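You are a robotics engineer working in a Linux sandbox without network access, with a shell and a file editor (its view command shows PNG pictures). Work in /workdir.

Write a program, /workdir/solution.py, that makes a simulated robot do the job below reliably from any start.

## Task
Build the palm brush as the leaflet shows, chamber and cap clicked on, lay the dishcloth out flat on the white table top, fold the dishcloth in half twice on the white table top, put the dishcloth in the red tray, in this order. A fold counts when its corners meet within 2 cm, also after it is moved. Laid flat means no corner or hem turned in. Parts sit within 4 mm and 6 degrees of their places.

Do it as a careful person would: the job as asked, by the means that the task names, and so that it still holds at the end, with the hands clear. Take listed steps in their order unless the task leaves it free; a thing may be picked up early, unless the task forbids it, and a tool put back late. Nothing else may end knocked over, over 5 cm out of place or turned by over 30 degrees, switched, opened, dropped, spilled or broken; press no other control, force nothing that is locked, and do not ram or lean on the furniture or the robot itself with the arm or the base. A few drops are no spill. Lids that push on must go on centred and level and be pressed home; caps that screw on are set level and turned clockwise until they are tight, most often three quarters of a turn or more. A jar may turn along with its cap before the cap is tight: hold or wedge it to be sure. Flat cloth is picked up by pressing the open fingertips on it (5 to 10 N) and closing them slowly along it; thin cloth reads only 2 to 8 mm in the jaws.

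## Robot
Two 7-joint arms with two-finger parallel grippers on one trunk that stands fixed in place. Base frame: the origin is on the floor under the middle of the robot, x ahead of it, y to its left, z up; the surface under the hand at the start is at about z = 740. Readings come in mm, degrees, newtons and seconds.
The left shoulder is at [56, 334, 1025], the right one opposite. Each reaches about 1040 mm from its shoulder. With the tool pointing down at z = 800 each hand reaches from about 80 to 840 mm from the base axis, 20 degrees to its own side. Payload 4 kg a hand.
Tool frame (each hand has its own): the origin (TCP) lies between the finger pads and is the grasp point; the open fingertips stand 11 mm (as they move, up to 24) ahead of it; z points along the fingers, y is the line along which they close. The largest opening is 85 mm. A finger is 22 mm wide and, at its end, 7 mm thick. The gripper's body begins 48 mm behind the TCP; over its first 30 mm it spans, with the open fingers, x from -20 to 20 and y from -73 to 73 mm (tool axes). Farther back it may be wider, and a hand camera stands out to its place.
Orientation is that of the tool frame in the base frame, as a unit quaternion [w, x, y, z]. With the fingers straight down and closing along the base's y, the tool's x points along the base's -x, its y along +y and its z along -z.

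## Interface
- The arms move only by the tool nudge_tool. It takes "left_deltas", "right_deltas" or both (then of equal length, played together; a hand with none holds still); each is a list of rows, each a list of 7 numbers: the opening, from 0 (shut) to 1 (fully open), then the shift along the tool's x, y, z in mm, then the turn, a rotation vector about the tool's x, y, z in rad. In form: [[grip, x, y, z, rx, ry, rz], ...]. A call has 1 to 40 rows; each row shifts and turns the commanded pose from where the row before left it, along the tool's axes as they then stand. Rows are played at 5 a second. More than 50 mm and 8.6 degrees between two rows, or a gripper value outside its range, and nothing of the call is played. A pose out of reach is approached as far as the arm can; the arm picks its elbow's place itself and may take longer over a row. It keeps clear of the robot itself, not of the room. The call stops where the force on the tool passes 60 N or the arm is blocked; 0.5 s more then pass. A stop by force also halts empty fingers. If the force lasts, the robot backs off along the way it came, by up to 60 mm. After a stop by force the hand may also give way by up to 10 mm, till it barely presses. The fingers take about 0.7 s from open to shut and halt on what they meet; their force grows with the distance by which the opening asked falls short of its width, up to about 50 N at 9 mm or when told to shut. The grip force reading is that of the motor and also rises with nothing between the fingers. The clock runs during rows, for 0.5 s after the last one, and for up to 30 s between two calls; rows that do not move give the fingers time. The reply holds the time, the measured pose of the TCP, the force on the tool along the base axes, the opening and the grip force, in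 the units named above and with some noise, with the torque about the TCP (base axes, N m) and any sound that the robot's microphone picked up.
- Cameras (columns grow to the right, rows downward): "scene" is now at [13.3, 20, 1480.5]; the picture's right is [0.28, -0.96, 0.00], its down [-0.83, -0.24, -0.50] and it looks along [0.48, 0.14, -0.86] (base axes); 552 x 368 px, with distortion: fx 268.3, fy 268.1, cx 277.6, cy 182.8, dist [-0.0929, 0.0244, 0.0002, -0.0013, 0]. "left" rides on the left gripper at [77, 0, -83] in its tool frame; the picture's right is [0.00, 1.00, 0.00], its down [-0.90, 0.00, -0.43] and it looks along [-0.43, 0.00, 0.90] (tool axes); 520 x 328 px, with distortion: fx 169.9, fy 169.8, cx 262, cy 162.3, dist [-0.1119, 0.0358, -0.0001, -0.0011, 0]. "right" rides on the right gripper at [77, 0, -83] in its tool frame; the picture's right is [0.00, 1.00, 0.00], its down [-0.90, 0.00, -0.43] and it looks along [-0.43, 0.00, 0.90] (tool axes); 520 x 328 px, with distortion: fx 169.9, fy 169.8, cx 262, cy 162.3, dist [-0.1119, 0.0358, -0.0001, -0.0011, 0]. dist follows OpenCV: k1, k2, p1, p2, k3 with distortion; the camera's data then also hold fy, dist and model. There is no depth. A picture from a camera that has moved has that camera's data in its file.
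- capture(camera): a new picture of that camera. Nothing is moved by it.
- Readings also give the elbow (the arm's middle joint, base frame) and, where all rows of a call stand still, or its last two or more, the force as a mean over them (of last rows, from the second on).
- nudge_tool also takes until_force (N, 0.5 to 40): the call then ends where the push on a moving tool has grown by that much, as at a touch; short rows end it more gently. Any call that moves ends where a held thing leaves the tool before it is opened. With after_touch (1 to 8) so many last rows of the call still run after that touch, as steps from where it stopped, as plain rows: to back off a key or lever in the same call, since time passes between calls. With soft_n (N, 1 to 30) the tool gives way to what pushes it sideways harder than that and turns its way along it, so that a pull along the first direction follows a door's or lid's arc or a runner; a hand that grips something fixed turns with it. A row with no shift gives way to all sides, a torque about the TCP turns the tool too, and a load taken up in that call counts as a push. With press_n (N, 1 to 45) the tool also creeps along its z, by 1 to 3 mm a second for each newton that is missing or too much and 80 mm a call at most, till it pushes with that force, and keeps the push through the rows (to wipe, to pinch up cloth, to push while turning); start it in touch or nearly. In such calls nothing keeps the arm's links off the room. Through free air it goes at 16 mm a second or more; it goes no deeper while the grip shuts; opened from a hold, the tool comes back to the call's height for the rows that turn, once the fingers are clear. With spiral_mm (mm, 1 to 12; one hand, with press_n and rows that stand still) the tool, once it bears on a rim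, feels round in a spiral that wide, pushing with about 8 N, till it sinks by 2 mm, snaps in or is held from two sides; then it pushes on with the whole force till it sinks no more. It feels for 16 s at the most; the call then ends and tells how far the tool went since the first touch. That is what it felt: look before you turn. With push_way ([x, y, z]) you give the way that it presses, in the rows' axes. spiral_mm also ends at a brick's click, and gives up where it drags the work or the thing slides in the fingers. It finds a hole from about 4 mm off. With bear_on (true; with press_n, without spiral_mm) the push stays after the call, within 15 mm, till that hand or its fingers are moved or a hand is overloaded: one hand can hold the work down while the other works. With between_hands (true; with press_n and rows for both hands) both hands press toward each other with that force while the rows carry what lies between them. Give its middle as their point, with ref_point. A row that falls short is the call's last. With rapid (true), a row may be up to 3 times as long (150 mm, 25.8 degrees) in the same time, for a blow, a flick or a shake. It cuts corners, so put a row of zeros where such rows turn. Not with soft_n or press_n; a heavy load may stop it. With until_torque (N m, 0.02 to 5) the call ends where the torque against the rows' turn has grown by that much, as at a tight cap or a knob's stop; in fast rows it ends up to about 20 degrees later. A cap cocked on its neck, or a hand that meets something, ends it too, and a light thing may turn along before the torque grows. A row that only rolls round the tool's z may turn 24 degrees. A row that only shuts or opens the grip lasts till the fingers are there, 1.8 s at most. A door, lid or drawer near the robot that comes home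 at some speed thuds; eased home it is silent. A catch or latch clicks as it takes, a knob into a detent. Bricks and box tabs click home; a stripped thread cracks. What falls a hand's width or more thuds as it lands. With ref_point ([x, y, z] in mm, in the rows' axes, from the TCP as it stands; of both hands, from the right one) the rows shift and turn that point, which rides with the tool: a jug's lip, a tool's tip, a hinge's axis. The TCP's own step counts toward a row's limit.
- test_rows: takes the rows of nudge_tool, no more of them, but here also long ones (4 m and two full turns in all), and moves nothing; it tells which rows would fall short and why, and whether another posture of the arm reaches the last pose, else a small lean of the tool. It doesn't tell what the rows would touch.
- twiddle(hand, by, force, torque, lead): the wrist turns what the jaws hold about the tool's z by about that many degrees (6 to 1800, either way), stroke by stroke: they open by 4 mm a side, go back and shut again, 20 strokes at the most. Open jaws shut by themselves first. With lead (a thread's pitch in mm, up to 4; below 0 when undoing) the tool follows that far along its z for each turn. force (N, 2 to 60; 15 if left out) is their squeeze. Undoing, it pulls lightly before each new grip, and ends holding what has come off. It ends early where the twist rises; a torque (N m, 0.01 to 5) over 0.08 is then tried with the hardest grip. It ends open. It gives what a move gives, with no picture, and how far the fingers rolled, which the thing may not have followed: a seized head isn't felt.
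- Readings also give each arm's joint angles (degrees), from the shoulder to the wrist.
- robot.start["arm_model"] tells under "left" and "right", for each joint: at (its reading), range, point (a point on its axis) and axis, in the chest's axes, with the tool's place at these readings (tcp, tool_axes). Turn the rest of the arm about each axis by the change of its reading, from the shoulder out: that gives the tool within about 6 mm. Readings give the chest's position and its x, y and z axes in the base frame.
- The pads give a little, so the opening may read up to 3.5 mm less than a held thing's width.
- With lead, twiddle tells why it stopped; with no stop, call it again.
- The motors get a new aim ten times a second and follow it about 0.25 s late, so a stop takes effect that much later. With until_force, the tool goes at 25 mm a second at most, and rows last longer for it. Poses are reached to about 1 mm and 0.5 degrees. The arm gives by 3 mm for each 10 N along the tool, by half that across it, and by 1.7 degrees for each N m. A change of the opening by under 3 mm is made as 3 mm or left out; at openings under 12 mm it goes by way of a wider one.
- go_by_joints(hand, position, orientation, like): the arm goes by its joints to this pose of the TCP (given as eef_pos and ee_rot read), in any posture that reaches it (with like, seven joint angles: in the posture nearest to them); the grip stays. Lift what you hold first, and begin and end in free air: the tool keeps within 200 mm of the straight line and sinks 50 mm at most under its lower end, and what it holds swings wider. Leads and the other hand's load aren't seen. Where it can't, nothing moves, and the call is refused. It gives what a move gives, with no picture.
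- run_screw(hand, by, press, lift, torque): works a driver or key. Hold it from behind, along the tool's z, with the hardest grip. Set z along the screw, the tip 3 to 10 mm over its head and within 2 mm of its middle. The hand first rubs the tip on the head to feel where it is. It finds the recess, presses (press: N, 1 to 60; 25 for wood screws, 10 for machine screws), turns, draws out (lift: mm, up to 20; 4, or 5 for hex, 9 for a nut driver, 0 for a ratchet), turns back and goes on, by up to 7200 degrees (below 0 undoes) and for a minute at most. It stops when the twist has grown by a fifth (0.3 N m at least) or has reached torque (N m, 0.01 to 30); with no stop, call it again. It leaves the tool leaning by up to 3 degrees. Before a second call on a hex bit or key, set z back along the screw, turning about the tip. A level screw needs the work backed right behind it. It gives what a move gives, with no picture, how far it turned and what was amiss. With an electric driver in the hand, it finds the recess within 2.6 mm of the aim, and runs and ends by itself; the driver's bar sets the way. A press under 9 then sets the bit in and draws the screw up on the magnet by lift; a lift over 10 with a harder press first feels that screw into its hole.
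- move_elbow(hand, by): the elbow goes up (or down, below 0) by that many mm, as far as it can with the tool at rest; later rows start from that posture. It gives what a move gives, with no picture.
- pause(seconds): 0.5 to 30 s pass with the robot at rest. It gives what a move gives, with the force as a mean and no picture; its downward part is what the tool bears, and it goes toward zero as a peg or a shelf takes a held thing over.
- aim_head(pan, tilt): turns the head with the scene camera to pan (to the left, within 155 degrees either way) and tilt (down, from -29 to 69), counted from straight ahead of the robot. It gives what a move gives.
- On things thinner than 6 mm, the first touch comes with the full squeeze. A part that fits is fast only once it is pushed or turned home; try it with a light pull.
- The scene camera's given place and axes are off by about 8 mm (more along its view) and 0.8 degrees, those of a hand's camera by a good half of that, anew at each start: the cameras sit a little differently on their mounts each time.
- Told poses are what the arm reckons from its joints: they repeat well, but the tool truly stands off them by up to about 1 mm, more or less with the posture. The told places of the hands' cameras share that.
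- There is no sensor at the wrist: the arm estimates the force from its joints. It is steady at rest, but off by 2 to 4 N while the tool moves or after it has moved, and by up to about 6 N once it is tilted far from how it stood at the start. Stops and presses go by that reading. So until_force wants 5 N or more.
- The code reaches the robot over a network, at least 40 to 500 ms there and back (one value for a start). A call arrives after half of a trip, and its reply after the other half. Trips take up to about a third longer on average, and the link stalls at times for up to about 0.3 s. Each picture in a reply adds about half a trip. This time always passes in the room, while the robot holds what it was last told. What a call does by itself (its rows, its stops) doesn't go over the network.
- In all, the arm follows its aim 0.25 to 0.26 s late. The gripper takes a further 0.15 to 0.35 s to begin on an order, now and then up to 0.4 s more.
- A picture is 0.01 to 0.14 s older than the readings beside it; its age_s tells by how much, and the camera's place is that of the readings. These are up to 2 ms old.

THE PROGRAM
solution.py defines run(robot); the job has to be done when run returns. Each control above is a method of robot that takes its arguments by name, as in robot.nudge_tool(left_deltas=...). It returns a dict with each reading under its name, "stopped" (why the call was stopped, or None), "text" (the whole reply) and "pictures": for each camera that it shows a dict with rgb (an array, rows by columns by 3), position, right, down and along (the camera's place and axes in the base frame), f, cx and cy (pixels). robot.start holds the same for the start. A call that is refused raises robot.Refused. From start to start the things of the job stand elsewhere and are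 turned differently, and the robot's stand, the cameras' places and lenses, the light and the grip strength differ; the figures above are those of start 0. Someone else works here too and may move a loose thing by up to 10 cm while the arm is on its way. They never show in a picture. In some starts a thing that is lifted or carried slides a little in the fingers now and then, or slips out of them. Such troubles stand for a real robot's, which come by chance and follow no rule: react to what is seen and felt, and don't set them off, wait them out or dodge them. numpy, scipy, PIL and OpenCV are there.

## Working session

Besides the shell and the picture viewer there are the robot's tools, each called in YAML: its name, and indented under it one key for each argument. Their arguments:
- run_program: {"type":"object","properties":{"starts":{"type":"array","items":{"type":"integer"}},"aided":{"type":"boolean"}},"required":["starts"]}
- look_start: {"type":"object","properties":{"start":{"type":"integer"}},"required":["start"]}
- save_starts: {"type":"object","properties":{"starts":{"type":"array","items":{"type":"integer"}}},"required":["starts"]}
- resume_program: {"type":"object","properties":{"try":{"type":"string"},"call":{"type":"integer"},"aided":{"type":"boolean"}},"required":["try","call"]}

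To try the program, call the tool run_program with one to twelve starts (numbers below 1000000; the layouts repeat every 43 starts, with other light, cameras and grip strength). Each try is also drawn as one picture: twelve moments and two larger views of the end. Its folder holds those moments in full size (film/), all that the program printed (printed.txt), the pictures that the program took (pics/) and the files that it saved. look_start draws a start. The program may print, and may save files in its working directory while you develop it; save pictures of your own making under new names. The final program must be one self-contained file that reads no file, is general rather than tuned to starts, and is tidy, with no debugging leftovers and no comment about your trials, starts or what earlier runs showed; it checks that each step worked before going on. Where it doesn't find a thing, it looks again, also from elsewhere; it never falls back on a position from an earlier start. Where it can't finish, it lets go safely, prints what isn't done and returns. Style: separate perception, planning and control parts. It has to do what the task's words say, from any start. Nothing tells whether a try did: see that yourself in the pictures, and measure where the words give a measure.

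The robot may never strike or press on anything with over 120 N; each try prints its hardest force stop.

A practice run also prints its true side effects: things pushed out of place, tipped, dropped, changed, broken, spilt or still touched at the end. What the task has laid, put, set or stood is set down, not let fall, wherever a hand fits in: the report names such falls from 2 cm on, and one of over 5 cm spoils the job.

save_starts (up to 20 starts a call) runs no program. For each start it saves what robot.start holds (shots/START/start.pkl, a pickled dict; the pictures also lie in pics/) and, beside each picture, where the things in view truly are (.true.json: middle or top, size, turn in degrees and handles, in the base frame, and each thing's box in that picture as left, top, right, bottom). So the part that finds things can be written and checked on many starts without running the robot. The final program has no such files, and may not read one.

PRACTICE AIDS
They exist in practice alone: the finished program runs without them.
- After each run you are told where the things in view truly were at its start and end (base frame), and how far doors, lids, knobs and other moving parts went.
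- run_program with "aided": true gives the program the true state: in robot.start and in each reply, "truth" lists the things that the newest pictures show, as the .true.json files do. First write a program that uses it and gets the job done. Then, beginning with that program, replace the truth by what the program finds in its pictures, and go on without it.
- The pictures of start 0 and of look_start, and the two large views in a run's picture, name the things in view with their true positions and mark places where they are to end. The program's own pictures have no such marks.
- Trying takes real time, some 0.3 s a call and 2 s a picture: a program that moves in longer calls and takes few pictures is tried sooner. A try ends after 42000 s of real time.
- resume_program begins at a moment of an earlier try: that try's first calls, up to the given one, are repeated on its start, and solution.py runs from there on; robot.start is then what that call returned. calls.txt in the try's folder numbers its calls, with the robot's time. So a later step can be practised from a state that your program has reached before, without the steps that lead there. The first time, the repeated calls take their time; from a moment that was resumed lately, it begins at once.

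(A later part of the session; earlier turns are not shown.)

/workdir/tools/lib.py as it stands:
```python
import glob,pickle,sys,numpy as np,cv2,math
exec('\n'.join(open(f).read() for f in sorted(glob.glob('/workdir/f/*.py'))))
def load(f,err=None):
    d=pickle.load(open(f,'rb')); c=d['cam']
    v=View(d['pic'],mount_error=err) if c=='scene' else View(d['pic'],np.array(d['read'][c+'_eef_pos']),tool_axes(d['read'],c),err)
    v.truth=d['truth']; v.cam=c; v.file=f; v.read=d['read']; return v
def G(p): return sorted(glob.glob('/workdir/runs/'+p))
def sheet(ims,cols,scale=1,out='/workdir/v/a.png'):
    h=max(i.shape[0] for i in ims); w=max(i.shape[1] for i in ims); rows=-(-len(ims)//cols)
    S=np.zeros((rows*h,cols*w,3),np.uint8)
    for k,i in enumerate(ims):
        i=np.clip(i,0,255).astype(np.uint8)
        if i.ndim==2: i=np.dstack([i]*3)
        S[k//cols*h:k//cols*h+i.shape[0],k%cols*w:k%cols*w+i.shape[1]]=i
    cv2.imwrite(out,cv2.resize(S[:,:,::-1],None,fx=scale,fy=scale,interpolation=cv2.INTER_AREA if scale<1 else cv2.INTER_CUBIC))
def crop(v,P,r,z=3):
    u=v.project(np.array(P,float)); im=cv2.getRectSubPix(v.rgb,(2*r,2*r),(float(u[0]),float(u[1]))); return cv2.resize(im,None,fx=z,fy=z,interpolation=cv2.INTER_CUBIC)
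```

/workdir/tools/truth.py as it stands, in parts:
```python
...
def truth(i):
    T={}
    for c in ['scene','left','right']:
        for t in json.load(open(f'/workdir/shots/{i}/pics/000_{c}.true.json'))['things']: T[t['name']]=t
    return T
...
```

```bash
cd /workdir && cat src/base.py
```

```text
import math, time, pickle, os
import numpy as np, cv2
from scipy.spatial.transform import Rotation as Rot

def quat2R(q): return Rot.from_quat([q[1],q[2],q[3],q[0]]).as_matrix()
def R2quat(R):
    x,y,z,w=Rot.from_matrix(R).as_quat(); return [w,x,y,z]
DOWN=np.array([[-1,0,0],[0,1,0],[0,0,-1.]])
def Rz(d): return Rot.from_euler('z',d,degrees=True).as_matrix()
def Ry(d): return Rot.from_euler('y',d,degrees=True).as_matrix()
def Rx(d): return Rot.from_euler('x',d,degrees=True).as_matrix()
def down(yaw=0,pitch=0,roll=0): return Rz(yaw)@DOWN@Ry(pitch)@Rx(roll)

class Bot:
    def __init__(s,robot):
        s.r=robot; s.last=robot.start; s.grip={h:min(1,robot.start[h+'_grip_width']/85) for h in('left','right')}
    def pose(s,h): return np.array(s.last[h+'_eef_pos'],float),quat2R(s.last[h+'_ee_rot'])
    def rows(s,h,way,step=40,turn=7.5):
        p,R=s.pose(h); rows=[]
        for w in way:
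            q,S,g=w[:3]; st=w[3] if len(w)>3 else step
            q=p if q is None else np.array(q,float); S=R if S is None else S
            if g is None: g=s.grip[h]
            rv=Rot.from_matrix(R.T@S).as_rotvec()
            n=max(1,int(math.ceil(max(np.linalg.norm(q-p)/st,np.degrees(np.linalg.norm(rv))/turn))))
            g0=s.grip[h]
            for i in range(n):
                Ri=R@Rot.from_rotvec(rv*i/n).as_matrix()
                rows.append([float(g0+(g-g0)*(i+1)/n)]+list(map(float,Ri.T@(q-p)/n))+list(map(float,rv/n)))
            s.grip[h]=g; p,R=q,S
        return rows
    def play(s,h,rows,**kw):
        for i in range(0,len(rows),40):
            s.last=s.r.nudge_tool(**{h+'_deltas':rows[i:i+40]},**kw)
            if s.last['stopped']: break
        return s.last
    def go(s,h,p=None,R=None,g=None,step=40,**kw):
        return s.play(h,s.rows(h,[(p,R,g)],step),**kw)
    def cap(s,c,name=None):
        r=s.r.capture(camera=c); s.last={**s.last,**r}
        pic=r['pictures'][c]
        if name:
            pickle.dump({'pic':pic,'truth':r.get('truth'),'read':{k:v for k,v in r.items() if k not in('pictures','truth')}},open(name+'.pkl','wb'))
        return pic
def T(r):
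    t=r['truth']
    if isinstance(t,dict) and 'things' in t: t=t['things']
    return {x['name']:x for x in t}
def st(b,h,tag=''):
    l=b.last; print(tag,l['time'],l[h+'_eef_pos'],'F',l[h+'_wrist_force'],'w',l[h+'_grip_width'],l[h+'_grasp_force'],[x[:220] for x in l['text'].split('\n') if not x.startswith(('left_','right_','time','chest','head','right joints','left joints'))])
def reach(w): return math.sqrt(57.15**2-(w/2-5.8)**2)-33.05
def rows2(b,way,step=30,turn=6):
    """way: list of {hand:(p,R,g)} (optional key 'step')"""
    cur={h:b.pose(h) for h in('left','right')}
    hands=sorted({h for w in way for h in w if h!='step'})
    rows={h:[] for h in hands}
    for w in way:
        tg={}; n=1; stp=w.get('step',step)
        for h in hands:
            p,R=cur[h]; q,S,g=w.get(h,(None,None,None))
            q=p if q is None else np.array(q,float); S=R if S is None else S; g=b.grip[h] if g is None else g
            rv=Rot.from_matrix(R.T@S).as_rotvec(); tg[h]=(q,S,g,rv)
            n=max(n,int(math.ceil(max(np.linalg.norm(q-p)/stp,np.degrees(np.linalg.norm(rv))/turn))))
        for h in hands:
            p,R=cur[h]; q,S,g,rv=tg[h]; g0=b.grip[h]
            for i in range(n):
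                Ri=R@Rot.from_rotvec(rv*i/n).as_matrix()
                rows[h].append([float(min(1,max(0,g0+(g-g0)*(i+1)/n)))]+list(map(float,Ri.T@(q-p)/n))+list(map(float,rv/n)))
            b.grip[h]=g; cur[h]=(q,S)
    return rows
def go2(b,way,step=30,turn=6,**kw):
    if isinstance(way,dict): way=[way]
    rows=rows2(b,way,step,turn); n=len(next(iter(rows.values())))
    for i in range(0,n,40):
        b.last=b.r.nudge_tool(**{h+'_deltas':r[i:i+40] for h,r in rows.items()},**kw)
        x=[x[:200] for x in b.last['text'].split('\n') if 'reach' in x or 'stopped' in x or 'heard' in x]
        if x: print('  !',b.last['time'],x)
        if b.last['stopped']: break
    return b.last
def cl(b,tag=''):
    t=T(b.last).get('dishcloth')
    print('  cloth',tag,b.last['time'],t and ([[int(v) for v in c] for c in t['own_corners']],t['top_z'],t['lies_open'],{k:v for k,v in t.items() if k not in('own_corners','top_z','lies_open','corners','name','box')}))
    return t
def pinch(b,h,xy,R,w0=40,f=7,n=10,z0=790,zt=740):
    b.go(h,[xy[0],xy[1],z0],R,w0/85)
    b.go(h,[xy[0],xy[1],zt+reach(w0)-8],R,step=4,until_force=5)
    z=b.pose(h)[0][2]
    b.play(h,[[w0/85,0,0,0,0,0,0]]*2+[[w0/85*(1-(i+1)/n),0,0,0,0,0,0] for i in range(n)]+[[0,0,0,0,0,0,0]]*2,press_n=f)
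    b.grip[h]=0
    st(b,h,f'pinch (tip {z-reach(w0):.1f})')
def corners(b): return np.array(T(b.last)['dishcloth']['own_corners'])
def unit(v): v=np.array(v,float); return v/np.linalg.norm(v)
def ang(v): return math.degrees(math.atan2(v[1],v[0]))
def yaw_for(closing,lo=-180):
    """yaw in [lo,lo+180) whose closing line is along vector"""
    return (ang(closing)-90-lo)%180+lo
def wipe(b,h,xy,d,dist,R,f=3,g=0.15):
    b.go(h,[*xy,790],R,g)
    b.go(h,[*xy,757],R,step=4,until_force=5); z=b.pose(h)[0][2]
    n=int(math.ceil(dist/8)); v=R.T@np.array([d[0],d[1],0])*dist/n
    b.play(h,[[g,*map(float,v),0,0,0]]*n,press_n=f); st(b,h,f'wipe z{z:.1f}')
    p=b.pose(h)[0]; b.go(h,[p[0],p[1],800],R)
def pinch2(b,h,xy,R,w0=30,f=7,ws=None,shift=0,z0=780,zt=740,quiet=False):
    """shift: tool-y travel during closing"""
    b.go(h,[xy[0],xy[1],z0],R,w0/85)
    b.go(h,[xy[0],xy[1],zt+reach(w0)-6],R,step=4,until_force=5)
    z=b.pose(h)[0][2]; t0=b.last['time']
    if ws is None: ws=[w for w in np.arange(w0-6,12,-6)]+[0]
    rows=[[w0/85,0,0,0,0,0,0]]; wp=w0
    for w in ws:
        rows.append([w/85,0,shift*(wp-w)/w0,0,0,0,0]); wp=w
    rows+=[[0,0,0,0,0,0,0]]*2
    b.play(h,rows,press_n=f); b.grip[h]=0
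    if not quiet: st(b,h,f'pinch (tip {z-reach(w0):.1f}, {b.last["time"]-t0:.1f}s)')
def rel(b,h,k,d):
    c=corners(b)[k]; p=b.pose(h)[0]; e=c-p
    return f'corner rel tip: out {e[:2]@d:.0f} side {e[0]*d[1]-e[1]*d[0]:.0f} up {e[2]+24:.0f}  w {b.last[h+"_grip_width"]} f {b.last[h+"_grasp_force"]}'
def sides(b):
    c=corners(b); return [int(np.linalg.norm(c[i]-c[(i+1)%4])) for i in range(4)],[int(np.linalg.norm(c[i]-c[i+2])) for i in range(2)]
SH={'left':np.array([56,334.]),'right':np.array([56,-334.])}
def leaned(h,xy,yaw,lim=700):
    v=np.array(xy[:2])-SH[h]; r=np.linalg.norm(v); a=math.degrees(math.asin(min(0.7,max(0,(r-lim)/300))))
    u=v/r
    return Rot.from_rotvec(np.radians(a)*np.array([u[1],-u[0],0])).as_matrix()@down(yaw)
def tcp_for(tip,R,w=0): return np.array(tip,float)-R[:,2]*reach(w)
def pinch3(b,h,tip,R,w0,press=1.8,z0=755,rows=None):
    """position-controlled pinch; tip=xy"""
    b.go(h,tcp_for([*tip,z0],R,w0),R,w0/85)
    b.go(h,tcp_for([*tip,734],R,w0),R,step=4,until_force=5)
    zt=(b.pose(h)[0]+R[:,2]*reach(w0))[2]
    n=rows or max(2,int(w0/7)); ws=list(np.linspace(w0,12,n))[1:]+[0]
    rr=[[w0/85,0,0,press,0,0,0]]; wp=w0
    for w in ws:
        rr.append([w/85,0,0,float(reach(wp)-reach(w))-0.02,0,0,0]); wp=w
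    rr+=[[0,0,0,0,0,0,0]]*3
    t0=b.last['time']; b.play(h,rr); b.grip[h]=0
    return f"tip{zt:.1f} F{b.last[h+'_wrist_force'][2]} t{b.last['time']-t0:.1f} {b.last['stopped'] or ''}"
def tipof(b,h,w=0):
    p,R=b.pose(h); return p+R[:,2]*reach(w)
def lean_for(h,xy,d,lim=705):
    """orientation closing along d, pitched only as needed for reach"""
    lo=-200 if h=='right' else -215
    R=down(yaw_for(d,lo)); v=np.array(xy[:2])-SH[h]; x=R[:2,0]
    for a in range(0,45,2):
        for s in (1,-1):
            S=R@Ry(s*a)
            if np.linalg.norm(v-310*S[:2,2])<=lim: return S
    return S
def diag(c,k): return unit(unit(c[k]-c[(k+1)%4])+unit(c[k]-c[k-1]))
def tips(d):
    return {h:(tcp_for(v[0],v[1]),v[1],v[2] if len(v)>2 else None) for h,v in d.items()}
def gap(b,i,j): c=corners(b); return [int(x) for x in c[i]-c[j]]
def pinch3(b,h,tip,R,w0,press=1.5,z0=752):
    b.go(h,tcp_for([*tip,z0],R,w0),R,w0/85)
    b.go(h,tcp_for([*tip,732],R,w0),R,step=4,until_force=5)
    zt=tipof(b,h,w0)[2]; up=R.T@[0,0,1.]
    rr=[[w0/85,*map(float,-up*press),0,0,0]]; wp=w0
    for w in ([24,4.5] if w0<50 else [w0-20,24,4.5]):
        rr.append([w/85,0,0,float(reach(wp)-reach(w)),0,0,0]); wp=w
    b.play(h,rr)
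    b.play(h,[[wp/85,*map(float,up*(press+1.5)),0,0,0]])
    b.play(h,[[0,0,0,0,0,0,0]]); b.grip[h]=0
    return f"tip{zt:.1f} j7 {b.last[h+'_joint angles'][6]}"
def lean_for(h,xy,d,lim=705):
    v=np.array(xy[:2])-SH[h]; az=ang(v)
    lo=az-178 if h=='right' else az-8
    R=down(yaw_for(d,lo))
    for a in range(0,45,2):
        for s in (1,-1):
            S=R@Ry(s*a)
            if np.linalg.norm(v-310*S[:2,2])<=lim: return S
    return S
def startno():
    import re
    m=re.findall(r'start(\d+)',os.getcwd()); return int(m[-1]) if m else -1
def rolled(R,d,deg):
    """tilt so that the finger on the +d side is lower"""
    return Rot.from_rotvec(np.radians(deg)*np.array([-d[1],d[0],0])).as_matrix()@R
def pinch4(b,h,tip,R,w0,mode,z0=756):
    b.go(h,tcp_for([*tip,z0],R,w0),R,w0/85)
    b.go(h,tcp_for([*tip,730],R,w0),R,step=4,until_force=5)
    zt=tipof(b,h,w0)[2]; up=R.T@[0,0,1.]; t0=b.last['time']; F0=b.last[h+'_wrist_force'][2]
    if mode[0]=='pos':
        _,press,ws=mode
        rr=[[w0/85,*map(float,-up*press),0,0,0]]; wp=w0
        for w in ws:
            rr.append([w/85,0,0,float(reach(wp)-reach(w)),0,0,0]); wp=w
        b.play(h,rr)
    else:
        _,f,ws=mode; press=1.5
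        b.play(h,[[w0/85,0,0,0,0,0,0]]*2+[[w/85,0,0,0,0,0,0] for w in ws],press_n=f); wp=ws[-1]
    F1=b.last[h+'_wrist_force'][2]; z1=tipof(b,h,wp)[2]; t1=b.last['time']; w1=b.last[h+'_grip_width']
    b.play(h,[[wp/85,*map(float,up*(press+1.5)),0,0,0]])
    b.play(h,[[0,0,0,0,0,0,0]]); b.grip[h]=0
    return f"tip{zt:.1f}>{z1:.1f} F{F0}>{F1} w{w1} t{t1-t0:.1f}"
def pinch5(b,G,w0=40,f=8,z0=748):
    """G: {hand:(tip xy,R)}"""
    go2(b,{h:(tcp_for([*G[h][0],z0],G[h][1],w0),G[h][1],w0/85) for h in G})
    ws=[w0]*4+[w for w in np.arange(w0-7,11,-7)]+[7]
    t0=b.last['time']
    b.last=b.r.nudge_tool(**{h+'_deltas':[[float(w)/85,0,0,0,0,0,0] for w in ws] for h in G},press_n=f)
    s={h:f"tip{tipof(b,h,7)[2]:.1f} F{b.last[h+'_wrist_force'][2]} w{b.last[h+'_grip_width']} t{b.last['time']-t0:.1f}" for h in G}
    b.last=b.r.nudge_tool(**{h+'_deltas':[[7/85,0,0,-2.5,0,0,0]] for h in G})
    b.last=b.r.nudge_tool(**{h+'_deltas':[[0,0,0,0,0,0,0]] for h in G})
    for h in G: b.grip[h]=0
    return s
def grasp_for(h,c,d,a=30,w0=40,roll=2.5):
    P=np.array(c[:2])-d*(a-w0/2); return P,rolled(lean_for(h,P,d),d,roll)
def rot(axis,deg): return Rot.from_rotvec(np.radians(deg)*unit(axis)).as_matrix()
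def U3(v): return np.array([v[0],v[1],0.])
def show(b,tag):
    c=corners(b); t=T(b.last)['dishcloth']; print(tag,b.last['time'],[[int(x) for x in k] for k in c],sides(b)[0],t['top_z'],t['lies_open'])
def grasp_yaw(c,d,yaw,a=36,w0=46,roll=2,pitch=0):
    """yaw: wanted yaw (nearest one that closes along d is taken)"""
    P=np.array(c[:2])-d*(a-w0/2); return P,rolled(down(yaw_for(d,yaw-90),pitch),d,roll)
def turn_over(R,D,d2,t,theta):
    a=(ang(-d2)-ang(D)+180)%360-180
    Y=Rz(a*t); o=Y@U3(D)
    return rot([o[1],-o[0],0],theta*t)@Y@R
def pinch6(b,G,w0,thick,f=8):
    """G: {hand:(tip xy,R level,d)}; roll keeps the outer finger on the table"""
    def ro(w): return math.degrees(math.asin(min(thick/(w+7),0.22)))
    R={h:rolled(G[h][1],G[h][2],ro(w0)) for h in G}
    go2(b,{h:(tcp_for([*G[h][0],745+thick],R[h],w0),R[h],w0/85) for h in G})
    ws=[w0]*4+[w for w in np.arange(w0-7,11+thick,-7)]+[4+2*thick]; rows={}
    for h in G:
        d=G[h][2]; ax=R[h].T@[-d[1],d[0],0]; wp=w0; rr=[]
        for w in ws:
            a=math.radians(ro(max(w,22))-ro(max(wp,22))); rv=ax*a; wp=w
            sh=-np.cross(rv,[0,0,22])
            rr.append([float(w)/85,*map(float,sh),*map(float,rv)])
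        rows[h+'_deltas']=rr
    b.last=b.r.nudge_tool(**rows,press_n=f)
    s={h:f"tip{tipof(b,h,7)[2]:.1f} F{b.last[h+'_wrist_force'][2]} w{b.last[h+'_grip_width']}" for h in G}
    b.last=b.r.nudge_tool(**{h+'_deltas':[[ws[-1]/85,0,0,-2.5,0,0,0]] for h in G})
    b.last=b.r.nudge_tool(**{h+'_deltas':[[0,0,0,0,0,0,0]] for h in G})
    for h in G: b.grip[h]=0; s[h]+=f" > w{b.last[h+'_grip_width']} f{b.last[h+'_grasp_force']}"
    return s
def spread(b):
    c=corners(b); return max(np.linalg.norm(p-q) for p in c for q in c).round(), max(np.linalg.norm((p-q)[:2]) for p in c for q in c).round()
def pinch7(b,G,w0,f=10,wend=9,z0=748):
    go2(b,{h:(tcp_for([*G[h][0],z0],G[h][1],w0),G[h][1],w0/85) for h in G})
    ws=[w0]*4+[w for w in np.arange(w0-7,wend+4,-7)]+[wend]
    b.last=b.r.nudge_tool(**{h+'_deltas':[[float(w)/85,0,0,0,0,0,0] for w in ws] for h in G},press_n=f)
    s={h:f"tip{tipof(b,h,7)[2]:.1f} w{b.last[h+'_grip_width']}" for h in G}
    b.last=b.r.nudge_tool(**{h+'_deltas':[[wend/85,0,0,-.3*f,0,0,0]] for h in G})
    b.last=b.r.nudge_tool(**{h+'_deltas':[[0,0,0,0,0,0,0]] for h in G})
    for h in G: b.grip[h]=0; s[h]+=f" > w{b.last[h+'_grip_width']} f{b.last[h+'_grasp_force']}"
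    for k in range(2):
        W=[h for h in G if b.last[h+'_grasp_force']<25]
        if not W: break
        b.last=b.r.nudge_tool(**{h+'_deltas':[[(b.last[h+'_grip_width']+3.5)/85,0,0,0,0,0,0]] for h in W})
        for h in W: s[h]+=f" (w{b.last[h+'_grip_width']} f{b.last[h+'_grasp_force']})"
        b.last=b.r.nudge_tool(**{h+'_deltas':[[0,0,0,0,0,0,0]] for h in W})
        for h in W: s[h]+=f" > w{b.last[h+'_grip_width']} f{b.last[h+'_grasp_force']}"
    return s
def pitched(P,R,toward,deg):
    """lean the wrist toward a horizontal direction about the closing axis; keep touching corner at P"""
    x=R[:,0]; s=1 if x[:2]@toward>0 else -1
    S=R@Ry(-s*deg)
    return P-unit(x[:2])*s*min(9,deg*1.5),S
def sweep(b,h,corner,d,yaw,zs=744.5,inset=72,w1=70,roll=-3,f=5):
    R=rolled(down(yaw_for(d,yaw-90)),d,roll); P=np.array(corner[:2])-d*inset
    go2(b,tips({h:([*P,800],R,0)}),turn=8,step=45)
    go2(b,tips({h:([*P,zs+3],R,0)}),step=15)
    ws=[0,0,0]+list(np.linspace(0,w1,9)[1:]); rr=[]; wp=0
    for w in ws:
        rr.append([float(w)/85,0,float(np.sign(R[:2,1]@d)*(w-wp)/2),float(reach(wp)-reach(w)),0,0,0]); wp=w
    b.play(h,rr,press_n=f); b.grip[h]=w1/85
    return R
def dab(b,h,xy,R,zs=744.5,f=12):
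    go2(b,{h:(b.pose(h)[0]*[1,1,0]+[0,0,810],None,None)})
    go2(b,tips({h:([*xy,785],R,0)}))
    go2(b,tips({h:([*xy,zs+3],R,0)}),step=10)
    b.play(h,[[0]*7]*4,press_n=f)
    go2(b,{h:(b.pose(h)[0]+[0,0,40],None,None)})
def leanto(h,tip,R,lim=715):
    """tilt R toward own shoulder until the wrist is in reach"""
    s=np.array([*SH[h],1025.]); v=unit(np.array(tip[:2])-s[:2])
    for a in range(0,60,2):
        S=rot([v[1],-v[0],0],a)@R
        if np.linalg.norm(np.array(tip)-333*S[:,2]-s)<=lim: break
    return S
def pinch8(b,G,w0,f=25,wend=14,z0=748,dw=8):
    go2(b,{h:(tcp_for([*G[h][0],z0],G[h][1],w0),G[h][1],w0/85) for h in G})
    ws=[w0]*4+[w for w in np.arange(w0-dw,wend+3.5,-dw)]+[wend]; t0=b.last['time']
    b.last=b.r.nudge_tool(**{h+'_deltas':[[float(w)/85,0,0,0,0,0,0] for w in ws] for h in G},press_n=f)
    s={h:f"t{b.last['time']-t0:.1f} tip{tipof(b,h,wend)[2]:.1f} w{b.last[h+'_grip_width']} F{b.last[h+'_wrist_force'][2]}" for h in G}
    b.last=b.r.nudge_tool(**{h+'_deltas':[[wend/85,0,0,-1.5,0,0,0]] for h in G})
    for h in G: s[h]+=f" > tip{tipof(b,h,wend)[2]:.1f} w{b.last[h+'_grip_width']} F{b.last[h+'_wrist_force'][2]}"
    b.last=b.r.nudge_tool(**{h+'_deltas':[[0,0,0,0,0,0,0]] for h in G})
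    for h in G: b.grip[h]=0; s[h]+=f" > w{b.last[h+'_grip_width']} f{b.last[h+'_grasp_force']}"
    return s
def runno():
    import re
    return int(re.findall(r'(\d+)_start\d+',os.getcwd())[-1])
def pinch9(b,G,w0,f=10,wend=5,z0=748,dw=7,up=0):
    go2(b,{h:(tcp_for([*G[h][0],z0],G[h][1],w0),G[h][1],w0/85) for h in G})
    ws=[w0]*4+[w for w in np.arange(w0-dw,wend+3.5,-dw)]+[wend]; t0=b.last['time']
    b.last=b.r.nudge_tool(**{h+'_deltas':[[float(w)/85,0,0,0,0,0,0] for w in ws] for h in G},press_n=f)
    s={h:f"t{b.last['time']-t0:.1f} tip{tipof(b,h,wend)[2]:.1f} w{b.last[h+'_grip_width']} f{b.last[h+'_grasp_force']}" for h in G}
    b.last=b.r.nudge_tool(**{h+'_deltas':[[0,0,0,-up,0,0,0]] for h in G})
    for h in G: b.grip[h]=0; s[h]+=f" > w{b.last[h+'_grip_width']} f{b.last[h+'_grasp_force']}"
    for k in range(2):
        W=[h for h in G if b.last[h+'_grasp_force']<25]
        if not W: break
        b.last=b.r.nudge_tool(**{h+'_deltas':[[(b.last[h+'_grip_width']+3.2)/85,0,0,0,0,0,0]] for h in W})
        b.last=b.r.nudge_tool(**{h+'_deltas':[[0,0,0,0,0,0,0]] for h in W})
        for h in W: s[h]+=f" >> w{b.last[h+'_grip_width']} f{b.last[h+'_grasp_force']}"
    return s
SG={'left':1,'right':-1}; H=('left','right')
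def dirv(a): return np.array([math.cos(math.radians(a)),math.sin(math.radians(a))])
def unwrap(h,p,yaw):
    az=ang(np.array(p[:2])-SH[h])
    return az+(yaw-az)%360 if h=='left' else az-(az-yaw)%360
def yaw_of(R): return ang(R[:2,1])-90
def spin(b,want):
    rows={}
    for h,y in want.items():
        p,R=b.pose(h); rows[h]=y-unwrap(h,p,yaw_of(R))
    n=int(max(abs(v) for v in rows.values())/22)+1
    b.last=b.r.nudge_tool(**{h+'_deltas':[[b.grip[h],0,0,0,0,0,-math.radians(v)/n]]*n for h,v in rows.items()})
def wristd(h,tip,R): return np.linalg.norm(np.array(tip)-333*R[:,2]-[*SH[h],1025.])
def bar(m,z,th,s,fwd=None,lean=0,pitch=(0,0)):
    """hands on a line (right->left = th), cameras outward; lean: wrists toward fwd"""
    v=dirv(th); out={}
    for h,pt in zip(H,pitch):
        p=[*(np.array(m)+v*SG[h]*s/2),z]; R=down(th+180 if h=='left' else th,-pt)
        if fwd is not None:
            for a in range(int(lean),60):
                S=rot([-fwd[1],fwd[0],0],a)@R
                if wristd(h,p,S)<722: break
            else: S=rot([-fwd[1],fwd[0],0],lean)@R
            R=S
        out[h]=(p,R)
    return out
def pin(B): return {h:(np.array(B[h][0][:2]),B[h][1]) for h in B}
def unpinch(b,h,w1,f=6):
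    ws=[8,8]+list(np.arange(14,w1+1,7))
    b.last=b.r.nudge_tool(**{h+'_deltas':[[float(w)/85,0,0,0,0,0,0] for w in ws]},press_n=f); b.grip[h]=ws[-1]/85
def trials(b,L):
    h='right'
    go2(b,{'left':([450,200,1000],down(200),None)},turn=8,step=45)
    for k,(ins,dy,w0,f,roll) in enumerate(L):
        b.cap('scene'); c=corners(b)[:,:2]; e=unit(c[0]-c[1]); n=np.array([-e[1],e[0]]); M=(c[0]+c[1])/2
        R=down(ang(n)+dy)@Rx(roll); G={h:(M+n*ins,R)}
        if k==0: go2(b,tips({h:([*G[h][0],830],down(60),w0/85)}),turn=8)
        go2(b,tips({h:([*G[h][0],790],R,w0/85)}),turn=8); b.cap('right'); s0=sides(b)[0]; ov=-((c[2]+c[3])/2-M)@n
        s=pinch9(b,G,w0,f)[h]; p=b.pose(h)[0]; s1=sides(b)[0]
        go2(b,{h:(p+[0,0,45],None,None)},step=15); s2=sides(b)[0]; b.cap('right')
        print(L[k],f'over{ov:.0f}',s[s.index('>'):],s0[::2],s1[::2],s2[::2])
        go2(b,{h:(p+[0,0,3],None,None)},step=15); unpinch(b,h,w0+8)
        go2(b,{h:(p+[0,0,50],None,None)})
def gather(b,G,w0,f=10,wend=8,z0=747):
    go2(b,{h:(tcp_for([*G[h][0],z0],G[h][1],w0),G[h][1],w0/85) for h in G})
    ws=[w0]*4+[w for w in np.arange(w0-7,wend+3.5,-7)]+[wend]
    b.last=b.r.nudge_tool(**{h+'_deltas':[[float(w)/85,0,0,0,0,0,0] for w in ws] for h in G},press_n=f)
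    for h in G: b.grip[h]=wend/85
    go2(b,{h:(tcp_for([*G[h][0],750],G[h][1],wend),G[h][1],None) for h in G})
def fold2(b,ins=12,w1=40,w2=40,S=None):
    b.cap('scene')
    c=corners(b)[:,:2]; e=unit(c[0]+c[3]-c[1]-c[2]); n=np.array([-e[1],e[0]]); th=ang(n); s=147-12-ins; m=c.mean(0)+n*(ins+s/2); pt=(4,0)
    G=pin(bar(m,0,th,s,pitch=pt))
    go2(b,tips(bar(m,790,th,s,pitch=pt)))
    if w1: gather(b,G,w1); print(sides(b)[0])
    print(pinch9(b,G,w2,10)); show(b,'pinched'); b.cap('right')
    go2(b,tips(bar(m,885,th,s,pitch=pt)),step=20); show(b,'up'); b.cap('right')
    f=dirv(0); S=np.array([480.,m[1]])
    go2(b,tips(bar(S-f*190,885,90,s,pitch=pt)),step=25)
    go2(b,[tips(bar(S-f*t,z,90,s,f,l,pt)) for t,z,l in((150,858,0),(25,774,8),(0,751,12))],step=15); show(b,'laid')
    go2(b,{h:(None,None,30/85) for h in H})
    go2(b,[tips(bar(S+f*t,z,90,s,f,l,pt)) for t,z,l in((25,770,12),(25,800,5),(-50,830,0))],step=12); show(b,'fold2'); print(spread(b))
    b.cap('left'); b.cap('right')
def relc(b):
    c=corners(b); return [[int(round(x)) for x in (k-c[0])[:2]] for k in c[1:]], spread(b)[0]
def regrasp(b,Sx,y,s,w0,lean,z,mode,pt=(4,0)):
    f=dirv(0); m=np.array([Sx,y])
    go2(b,tips(bar(m,800,90,s,f,lean,pt))|{},step=30)
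    B=bar(m,z,90,s,f,lean,pt)
    go2(b,{h:(None,None,w0/85) for h in H})
    if mode=='press':
        r=pinch9(b,pin(B),w0,8,z0=z)
    else:
        go2(b,{h:(tcp_for(B[h][0],B[h][1],w0),B[h][1],None) for h in H},step=15)
        ws=list(np.arange(w0-7,10,-7))+[0]
        go2(b,[{h:(tcp_for(np.array(B[h][0])+[0,0,0 if w else 2],B[h][1],w),B[h][1],w/85) for h in H} for w in ws]+[{h:(None,None,0) for h in H}]*3)
        r={h:(b.last[h+'_grip_width'],b.last[h+'_grasp_force']) for h in H}
    print(mode,w0,lean,z,r,relc(b))
def relay(b,m0,S,s,zf=740,pt=(4,0),lead=190):
    f=dirv(0)
    go2(b,[tips(bar(m0-f*50,820,90,s,pitch=pt)),tips(bar(m0-f*100,885,90,s,pitch=pt))],step=20); print('up',relc(b))
    go2(b,tips(bar(S-f*lead,890,90,s,pitch=pt)),step=25)
    go2(b,[tips(bar(S-f*t,zf+z,90,s,f,l,pt)) for t,z,l in((150,118,0),(25,34,8),(0,11,12))],step=15); print('laid',relc(b))
    go2(b,{h:(None,None,30/85) for h in H})
    go2(b,[tips(bar(S+f*t,zf+z,90,s,f,l,pt)) for t,z,l in((18,30,12),(18,60,5),(-30,90,0))],step=12); print('done',relc(b)); t=T(b.last)['dishcloth']; print({k:t[k] for k in('centre','size','top_z')})
def fold2v(b,mode,w1=40,w2=40,ins=12,up=20,dx=0,f=10):
    b.cap('scene')
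    c=corners(b)[:,:2]; e=unit(c[0]+c[3]-c[1]-c[2]); n=np.array([-e[1],e[0]]); th=ang(n); s=147-12-ins; m=c.mean(0)+n*(ins+s/2)+e*dx; pt=(4,0)
    G=pin(bar(m,0,th,s,pitch=pt)); print(mode,w1,w2,ins,up,dx,f,relc(b))
    go2(b,tips(bar(m,790,th,s,pitch=pt)))
    sh=lambda r:{h:v[v.index(' w'):] for h,v in r.items()}
    if mode=='two': gather(b,G,w1,f); print(sides(b)[0]); r=pinch9(b,G,w2,f)
    if mode=='one': r=pinch9(b,G,w2,f)
    if mode=='tent':
        r=pinch9(b,{'left':G['left']},w1,f); go2(b,{'left':(b.pose('left')[0]+[0,0,up],None,None)},step=10); print(sides(b)[0]); b.cap('right')
        r|=pinch9(b,{'right':G['right']},w2,f)
    print(sh(r),sides(b)[0]); b.cap('right')
    go2(b,tips(bar(m,885,th,s,pitch=pt)),step=20); b.cap('right')
    f=dirv(0); S=np.array([480.,m[1]])
    go2(b,tips(bar(S-f*190,885,90,s,pitch=pt)),step=25)
    go2(b,[tips(bar(S-f*t,z,90,s,f,l,pt)) for t,z,l in((150,858,0),(25,774,8),(0,751,12))],step=15)
    go2(b,{h:(None,None,30/85) for h in H})
    go2(b,[tips(bar(S+f*t,z,90,s,f,l,pt)) for t,z,l in((25,770,12),(25,800,5),(-50,830,0))],step=12); print('fold2',relc(b))
    b.cap('right')
def clamp(b,B,w0,dz=0):
    """close in free air, fingertips staying where they are"""
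    ws=list(np.arange(w0-8,10,-8))+[0]
    go2(b,[{h:(tcp_for(np.array(B[h][0])+[0,0,0 if w else dz],B[h][1],w),B[h][1],w/85) for h in B} for w in ws]+[{h:(None,None,0) for h in B}]*3)
    return {h:(b.last[h+'_grip_width'],b.last[h+'_grasp_force']) for h in B}
def fold2w(b,up=20,w2=40,deep=0,lay='far',ins=12,dx=0,f=10,w1=40,both=True):
    b.cap('scene')
    c=corners(b)[:,:2]; e=unit(c[0]+c[3]-c[1]-c[2]); n=np.array([-e[1],e[0]]); th=ang(n); s=147-12-ins; m=c.mean(0)+n*(ins+s/2)+e*dx; pt=(4,0)
    G=pin(bar(m,0,th,s,pitch=pt)); print(up,w2,deep,lay,ins,dx,f)
    go2(b,tips(bar(m,790,th,s,pitch=pt)))
    sh=lambda r:{h:v[v.index(' w'):] for h,v in r.items()}
    r=pinch9(b,{'left':G['left']},w1,f); go2(b,{'left':(b.pose('left')[0]+[0,0,up],None,None)},step=10)
    r|=pinch9(b,{'right':G['right']},w2,f)
    print(sh(r),sides(b)[0])
    if deep:
        go2(b,tips(bar(m,752+deep,th,s,pitch=pt)),step=12)
        for h in ('right','left') if both else ('right',):
            B={h:bar(m,752,th,s,pitch=pt)[h]}
            go2(b,{h:(None,None,40/85)}); 
            if h=='right': b.cap('right')
            go2(b,{h:(tcp_for(B[h][0],B[h][1],40),B[h][1],None)},step=12); print(clamp(b,B,40),sides(b)[0])
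    b.cap('right')
    go2(b,tips(bar(m,895,th,s,pitch=pt)),step=20); b.cap('right'); print('hang',corners(b)[:,2],np.round(corners(b)[:,0]-m[0]))
    zt=885-deep*.8
    if lay=='far':
        f=dirv(0); S=np.array([480.-deep,m[1]])
        go2(b,tips(bar(S-f*190,zt,90,s,pitch=pt)),step=25)
        go2(b,[tips(bar(S-f*t,z,90,s,f,l,pt)) for t,z,l in((150,zt-27,0),(25,774,8),(0,751,12))],step=15)
        go2(b,{h:(None,None,30/85) for h in H})
        go2(b,[tips(bar(S+f*t,z,90,s,f,l,pt)) for t,z,l in((25+deep,770,12),(25+deep,800,5),(-50,830,0))],step=12)
    else:
        f=dirv(180); S=np.array([570.,m[1]+20])
        go2(b,tips(bar(S-f*180,zt,90,s,f,40,pt)),step=25)
        go2(b,[tips(bar(S-f*t,z,90,s,f,l,pt)) for t,z,l in((140,zt-27,45),(25,774,48),(0,755,48))],step=15); print('laid',relc(b))
        go2(b,{h:(None,None,20/85) for h in H})
        go2(b,[tips(bar(S+f*t,z,90,s,f,l,pt)) for t,z,l in((22+deep,772,45),(22+deep,800,30),(-70,830,20))],step=12)
    print('fold2',relc(b))
    b.cap('right')
def fold2g(b,up=20,wa=70,wb=36,f=6,zc=748,ins=12,dx=0,w1=40,dw=7):
    b.cap('scene')
    c=corners(b)[:,:2]; e=unit(c[0]+c[3]-c[1]-c[2]); n=np.array([-e[1],e[0]]); th=ang(n); s=147-12-ins; m=c.mean(0)+n*(ins+s/2)+e*dx; pt=(4,0)
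    G=pin(bar(m,0,th,s,pitch=pt)); print(up,wa,wb,f,zc,ins,dx)
    go2(b,tips(bar(m,790,th,s,pitch=pt)))
    r=pinch9(b,{'left':G['left']},w1,10); go2(b,{'left':(b.pose('left')[0]+[0,0,up],None,None)},step=10)
    h='right'; P,R=G[h]
    go2(b,{h:(None,None,wa/85)}); go2(b,{h:(tcp_for([*P,748],R,wa),R,None)})
    ws=[wa]*4+list(np.arange(wa-dw,wb+3.1,-dw))+[wb]
    b.last=b.r.nudge_tool(right_deltas=[[float(w)/85,0,0,0,0,0,0] for w in ws],press_n=f); b.grip[h]=wb/85; print('gathered',sides(b)[0]); b.cap('right')
    go2(b,{h:(tcp_for([*P,zc],R,wb),R,None)}); print('lifted',sides(b)[0])
    print(clamp(b,{h:([*P,zc],R)},wb),sides(b)[0]); b.cap('right')
    go2(b,tips(bar(m,895,th,s,pitch=pt)),step=20); b.cap('right'); print('hang',corners(b)[:,2],np.round(corners(b)[:,0]-m[0]))
    zt=880; f=dirv(180); S=np.array([570.,m[1]+20])
    go2(b,tips(bar(S-f*180,zt,90,s,f,40,pt)),step=25)
    go2(b,[tips(bar(S-f*t,z,90,s,f,l,pt)) for t,z,l in((140,zt-27,45),(25,774,48),(0,755,48))],step=15)
    go2(b,{h:(None,None,20/85) for h in H})
    go2(b,[tips(bar(S+f*t,z,90,s,f,l,pt)) for t,z,l in((30,775,45),(30,800,30),(-70,830,20))],step=12)
    print('fold2',relc(b))
    b.cap('right')
```

```bash
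cd /workdir && cat src/exp14.py src/exp16.py src/exp34.py; ls runs/058_start4; cat > /tmp/a.py <<'E'
exec(open('/workdir/tools/lib.py').read())
v=load(G('058_start4/*over*')[0])
for k,x in v.truth.items(): print(k,x)
E
python /tmp/a.py
```

```text
def run(robot):
    b=Bot(robot)
    t=T(robot.start)['dishcloth']
    c=np.array(t['own_corners'])[:,:2]; m=np.array(t['centre'][:2])
    robot.aim_head(pan=-25,tilt=60)
    D={'right':unit(c[2]-m),'left':unit(c[3]-m)}; K={'right':2,'left':3}
    G={h:grasp_for(h,c[K[h]],D[h]) for h in K}
    go2(b,tips({h:([*G[h][0],850],G[h][1],40/85) for h in K}))
    s=pinch5(b,G)
    go2(b,tips({h:([*G[h][0],850],G[h][1]) for h in K}))
    for h in K: print(h,s[h],rel(b,h,K[h],D[h]))
    x0=310; yc=-250
    R={'right':lean_for('right',[x0+290,yc-130],[1,-1]),'left':lean_for('left',[x0+290,yc+130],[1,1])}
    def W(x,z,s): return tips({'right':([x,yc-s/2,z],R['right']),'left':([x,yc+s/2,z],R['left'])})
    s=240
    go2(b,W(500,1050,s)); go2(b,W(x0-20,1050,s))
    f0=b.last['right_wrist_force'][1]-b.last['left_wrist_force'][1]
    while s<280:
        s+=8; go2(b,W(x0-20,1050,s)); f=b.last['right_wrist_force'][1]-b.last['left_wrist_force'][1]; print(s,round(f-f0,1),sides(b))
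        if f-f0>6: break
    s-=8
    b.cap('scene')
    go2(b,[W(x0-10,1030,s),W(x0+130,885,s)],step=20); cl(b)
    go2(b,[W(x0+255,760,s),W(x0+280,746,s)],step=15); cl(b)
    go2(b,{h:(None,None,35/85) for h in K}); cl(b)
    go2(b,W(x0+280,800,s)); cl(b); print(sides(b)); b.cap('scene'); b.cap('left'); b.cap('right')
def show(b,tag):
    b.cap('scene') if 0 else None
    c=corners(b); print(tag,b.last['time'],[[int(x) for x in k] for k in c],sides(b),T(b.last)['dishcloth']['top_z'])
def run(robot):
    b=Bot(robot); b.cap('scene')
    K={'right':2,'left':3}
    b.last=robot.pause(seconds=8); show(b,'wait')
    c=corners(b)[:,:2]
    D={h:diag(c,K[h]) for h in K}
    R={h:lean_for(h,c[K[h]],D[h]) for h in K}
    P={h:c[K[h]]-D[h]*10 for h in K}
    def W(P,z,g): return {h:(tcp_for([*P[h],z],R[h],g),R[h],g/85) for h in K}
    go2(b,W(P,775,0)); go2(b,W(P,746,0),step=6)
    b.last=robot.nudge_tool(**{h+'_deltas':[[0]*7]*15 for h in K},press_n=15); show(b,'pressed')
    go2(b,W(P,790,0)); show(b,'after press'); b.cap('left'); b.cap('right')
    # stroke
    c=corners(b)[:,:2]
    P={h:c[K[h]]-D[h]*32 for h in K}
    go2(b,W(P,760,0)); go2(b,W(P,745,0),step=6)
    rows={}
    for h in K:
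        v=R[h].T@U3(D[h])
        rows[h+'_deltas']=[[0]*7]*3+[[(i+1)*8/85,*map(float,v*4),0,0,0] for i in range(6)]
    b.last=robot.nudge_tool(**rows,press_n=5); show(b,'stroked')
    for h in K: b.grip[h]=48/85
    go2(b,{h:(b.pose(h)[0]+[0,0,45],None,None) for h in K}); show(b,'after'); b.cap('left'); b.cap('right')
    b.last=robot.pause(seconds=3); show(b,'wait')
def run(robot):
    b=Bot(robot); b.cap('scene')
    c=corners(b)[:,:2]; v=unit(c[0]+c[3]-c[1]-c[2]); m=c.mean(0); th=ang(v); s=296-24
    go2(b,tips({'left':([m[0],m[1]+150,860],down(20)),'right':([m[0],m[1]-150,860],down(-90))}),turn=8); spin(b,{'left':270,'right':-270})
    go2(b,tips(bar(m,790,th,s)))
    print(pinch9(b,pin(bar(m,0,th,s)),40,8)); show(b,'pinched')
    f=dirv(95); S=np.array([460.,-185])
    go2(b,tips(bar(m,895,th,s)),step=20); show(b,'up')
    go2(b,[tips(bar((m+S-f*180)/2,900,50,s,dirv(140))),tips(bar(S-f*185,895,5,s,f))],step=25); show(b,'turned'); b.cap('scene')
    go2(b,[tips(bar(S-f*t,z,5,s,f,l)) for t,z,l in((150,872,5),(25,772,18),(0,749,25))],step=15)
    go2(b,{h:(None,None,26/85) for h in H})
    go2(b,[tips(bar(S+f*t,z,5,s,f,l)) for t,z,l in((20,762,25),(20,810,10))],step=12); show(b,'fold1'); print(gap(b,0,3),gap(b,1,2))
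    c=corners(b)[:,:2]; e=unit(c[0]+c[3]-c[1]-c[2]); n=np.array([-e[1],e[0]]); th=ang(n); m=c.mean(0)+n*72; s=120
    go2(b,[tips(bar(m,850,50,250,dirv(140))),tips(bar(m,820,th,s,pitch=(6,0)))],turn=8); b.cap('left'); b.cap('right')
    print(pinch9(b,pin(bar(m+n*1.5,0,th,s+3,pitch=(4,0))),40,10)); show(b,'pinched')
    s+=3; pt=(4,0)
    go2(b,tips(bar(m,895,th,s,pitch=pt)),step=20); show(b,'up'); b.cap('right')
    f=dirv(0); S=np.array([480.,m[1]])
    go2(b,tips(bar(S-f*190,895,90,s,pitch=pt)),step=25); show(b,'shift')
    go2(b,[tips(bar(S-f*t,z,90,s,f,l,pt)) for t,z,l in((150,872,0),(25,774,8),(0,751,12))],step=15); show(b,'laid')
    go2(b,{h:(None,None,26/85) for h in H})
    go2(b,[tips(bar(S+f*t,z,90,s,f,l,pt)) for t,z,l in((10,770,12),(-30,830,0))],step=12); show(b,'fold2'); print(spread(b))
    b.cap('scene'); b.cap('left'); b.cap('right')
calls.txt
film
film.png
pics
printed.txt
solution.py
v001_over_scene.pkl
v002_tray_left.pkl
v003_tray_left.pkl
v004_tray_left.pkl
v005_tray_left.pkl
v006_drain-grid_left.pkl
v007_drain-grid_left.pkl
v008_bristle-head_left.pkl
v009_bristle-head_left.pkl
v010_soap-chamber_left.pkl
v011_soap-chamber_left.pkl
v012_push-cap_left.pkl
v013_push-cap_left.pkl
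v014_tray_right.pkl
v015_tray_right.pkl
v016_tray_right.pkl
v017_tray_right.pkl
v018_drip-dish_right.pkl
v019_drip-dish_right.pkl
v020_dishcloth_right.pkl
drip dish {'name': 'drip dish', 'centre': [580.0, -78.0, 756.0], 'size': [76.0, 76.0, 33.0], 'yaw': 168.0, 'tilt': 0, 'foot_top_z': [740.0, 773.0]}
drain grid {'name': 'drain grid', 'centre': [572.0, 119.0, 748.0], 'size': [55.0, 55.0, 16.0], 'yaw': -139.0, 'tilt': 0, 'foot_top_z': [740.0, 756.0]}
bristle head {'name': 'bristle head', 'centre': [613.0, 254.0, 758.0], 'size': [54.0, 54.0, 36.0], 'yaw': -154.0, 'tilt': 0, 'foot_top_z': [740.0, 776.0]}
soap chamber {'name': 'soap chamber', 'centre': [456.0, 232.0, 759.0], 'size': [48.0, 48.0, 38.0], 'yaw': -48.0, 'tilt': 0, 'foot_top_z': [740.0, 778.0]}
push cap {'name': 'push cap', 'centre': [675.0, 97.0, 750.0], 'size': [34.0, 34.0, 20.0], 'yaw': 93.0, 'tilt': 0, 'foot_top_z': [740.0, 760.0]}
dishcloth {'name': 'dishcloth', 'centre': [600.0, -263.0, 759.0], 'corners': [[510.0, -260.0, 755.0], [601.0, -342.0, 778.0], [715.0, -317.0, 742.0], [617.0, -139.0, 763.0]], 'top_z': 794.0, 'own_corners': [[546.0, -235.0, 741.0], [556.0, -335.0, 741.0], [715.0, -317.0, 742.0], [617.0, -139.0, 763.0]], 'lies_open': 0.3}
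white table top {'name': 'white table top', 'top': [610.0, 150.0, 740.0], 'size': [1380.0, 790.0], 'yaw': 90.0}
set tray {'name': 'set tray', 'top': [358.0, 70.0, 744.0], 'size': [200.0, 190.0], 'yaw': -93.0}
red tray {'name': 'red tray', 'centre': [358.0, 70.0, 754.0], 'size': [210.0, 200.0, 28.0], 'yaw': -93.0, 'tilt': 0, 'foot_top_z': [740.0, 768.0]}
sandal soap {'name': 'sandal soap', 'centre': [455.0, 315.0, 749.0], 'size': [52.0, 34.0, 18.0], 'yaw': -81.0, 'tilt': 0, 'foot_top_z': [740.0, 758.0]}
rose soap {'name': 'rose soap', 'centre': [370.0, 315.0, 749.0], 'size': [52.0, 34.0, 18.0], 'yaw': -95.0, 'tilt': 0, 'foot_top_z': [740.0, 758.0]}
sampler box right side {'name': 'sampler box right side', 'centre': [422.0, 414.0, 741.0], 'moves': 'turns', 'axis': [-1.0, 0.0, 0.0], 'pivot': [422.0, 439.0, 741.0], 'now': -0.0, 'shut_open': [90.0, 0.0]}
sampler box right back ear {'name': 'sampler box right back ear', 'centre': [511.0, 414.0, 741.0], 'handles': [[532.0, 418.0, 741.0]], 'moves': 'turns', 'axis': [0.0, -1.0, 0.0], 'pivot': [483.0, 413.0, 741.0], 'now': 0.0, 'shut_open': [90.0, 0.0]}
sampler box right front ear {'name': 'sampler box right front ear', 'centre': [332.0, 414.0, 741.0], 'handles': [[309.0, 418.0, 741.0]], 'moves': 'turns', 'axis': [0.0, 1.0, 0.0], 'pivot': [361.0, 413.0, 741.0], 'now': -0.0, 'shut_open': [90.0, 0.0]}
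sampler box front wall {'name': 'sampler box front wall', 'centre': [333.0, 520.0, 741.0], 'moves': 'turns', 'axis': [0.0, 1.0, 0.0], 'pivot': [357.0, 520.0, 741.0], 'now': -0.0, 'shut_open': [90.0, 0.0]}
sampler box wall top {'name': 'sampler box wall top', 'centre': [305.0, 520.0, 741.0], 'moves': 'turns', 'axis': [0.0, 1.0, 0.0], 'pivot': [308.0, 520.0, 741.0], 'now': -0.0, 'shut_open': [90.0, 0.0]}
sampler box inner wall {'name': 'sampler box inner wall', 'centre': [277.0, 520.0, 741.0], 'handles': [[261.0, 520.0, 741.0]], 'moves': 'turns', 'axis': [0.0, 1.0, 0.0], 'pivot': [302.0, 520.0, 741.0], 'now': -0.0, 'shut_open': [90.0, 0.0]}
sampler box {'name': 'sampler box', 'centre': [422.0, 520.0, 741.0], 'size': [163.0, 129.0, 3.0], 'yaw': -90.0, 'tilt': 0, 'foot_top_z': [740.0, 743.0]}
sampler box left front ear {'name': 'sampler box left front ear', 'centre': [332.0, 626.0, 741.0], 'handles': [[309.0, 616.0, 741.0]], 'moves': 'turns', 'axis': [0.0, 1.0, 0.0], 'pivot': [361.0, 627.0, 741.0], 'now': -0.0, 'shut_open': [90.0, 0.0]}
sampler box left side {'name': 'sampler box left side', 'centre': [422.0, 626.0, 741.0], 'moves': 'turns', 'axis': [1.0, 0.0, 0.0], 'pivot': [422.0, 602.0, 741.0], 'now': -0.0, 'shut_open': [90.0, 0.0]}
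```

```bash
cd /workdir && cat > /tmp/a.py <<'E'
exec(open('/workdir/tools/lib.py').read())
sheet([load(f).rgb for f in G('058_*/*over*')[:6]],2,1.5)
sheet([load(f).rgb for f in G('058_start[56]/*tray_left*')],4,0.95,'/workdir/v/b.png')
E
python /tmp/a.py
```

```text
(no output)
```

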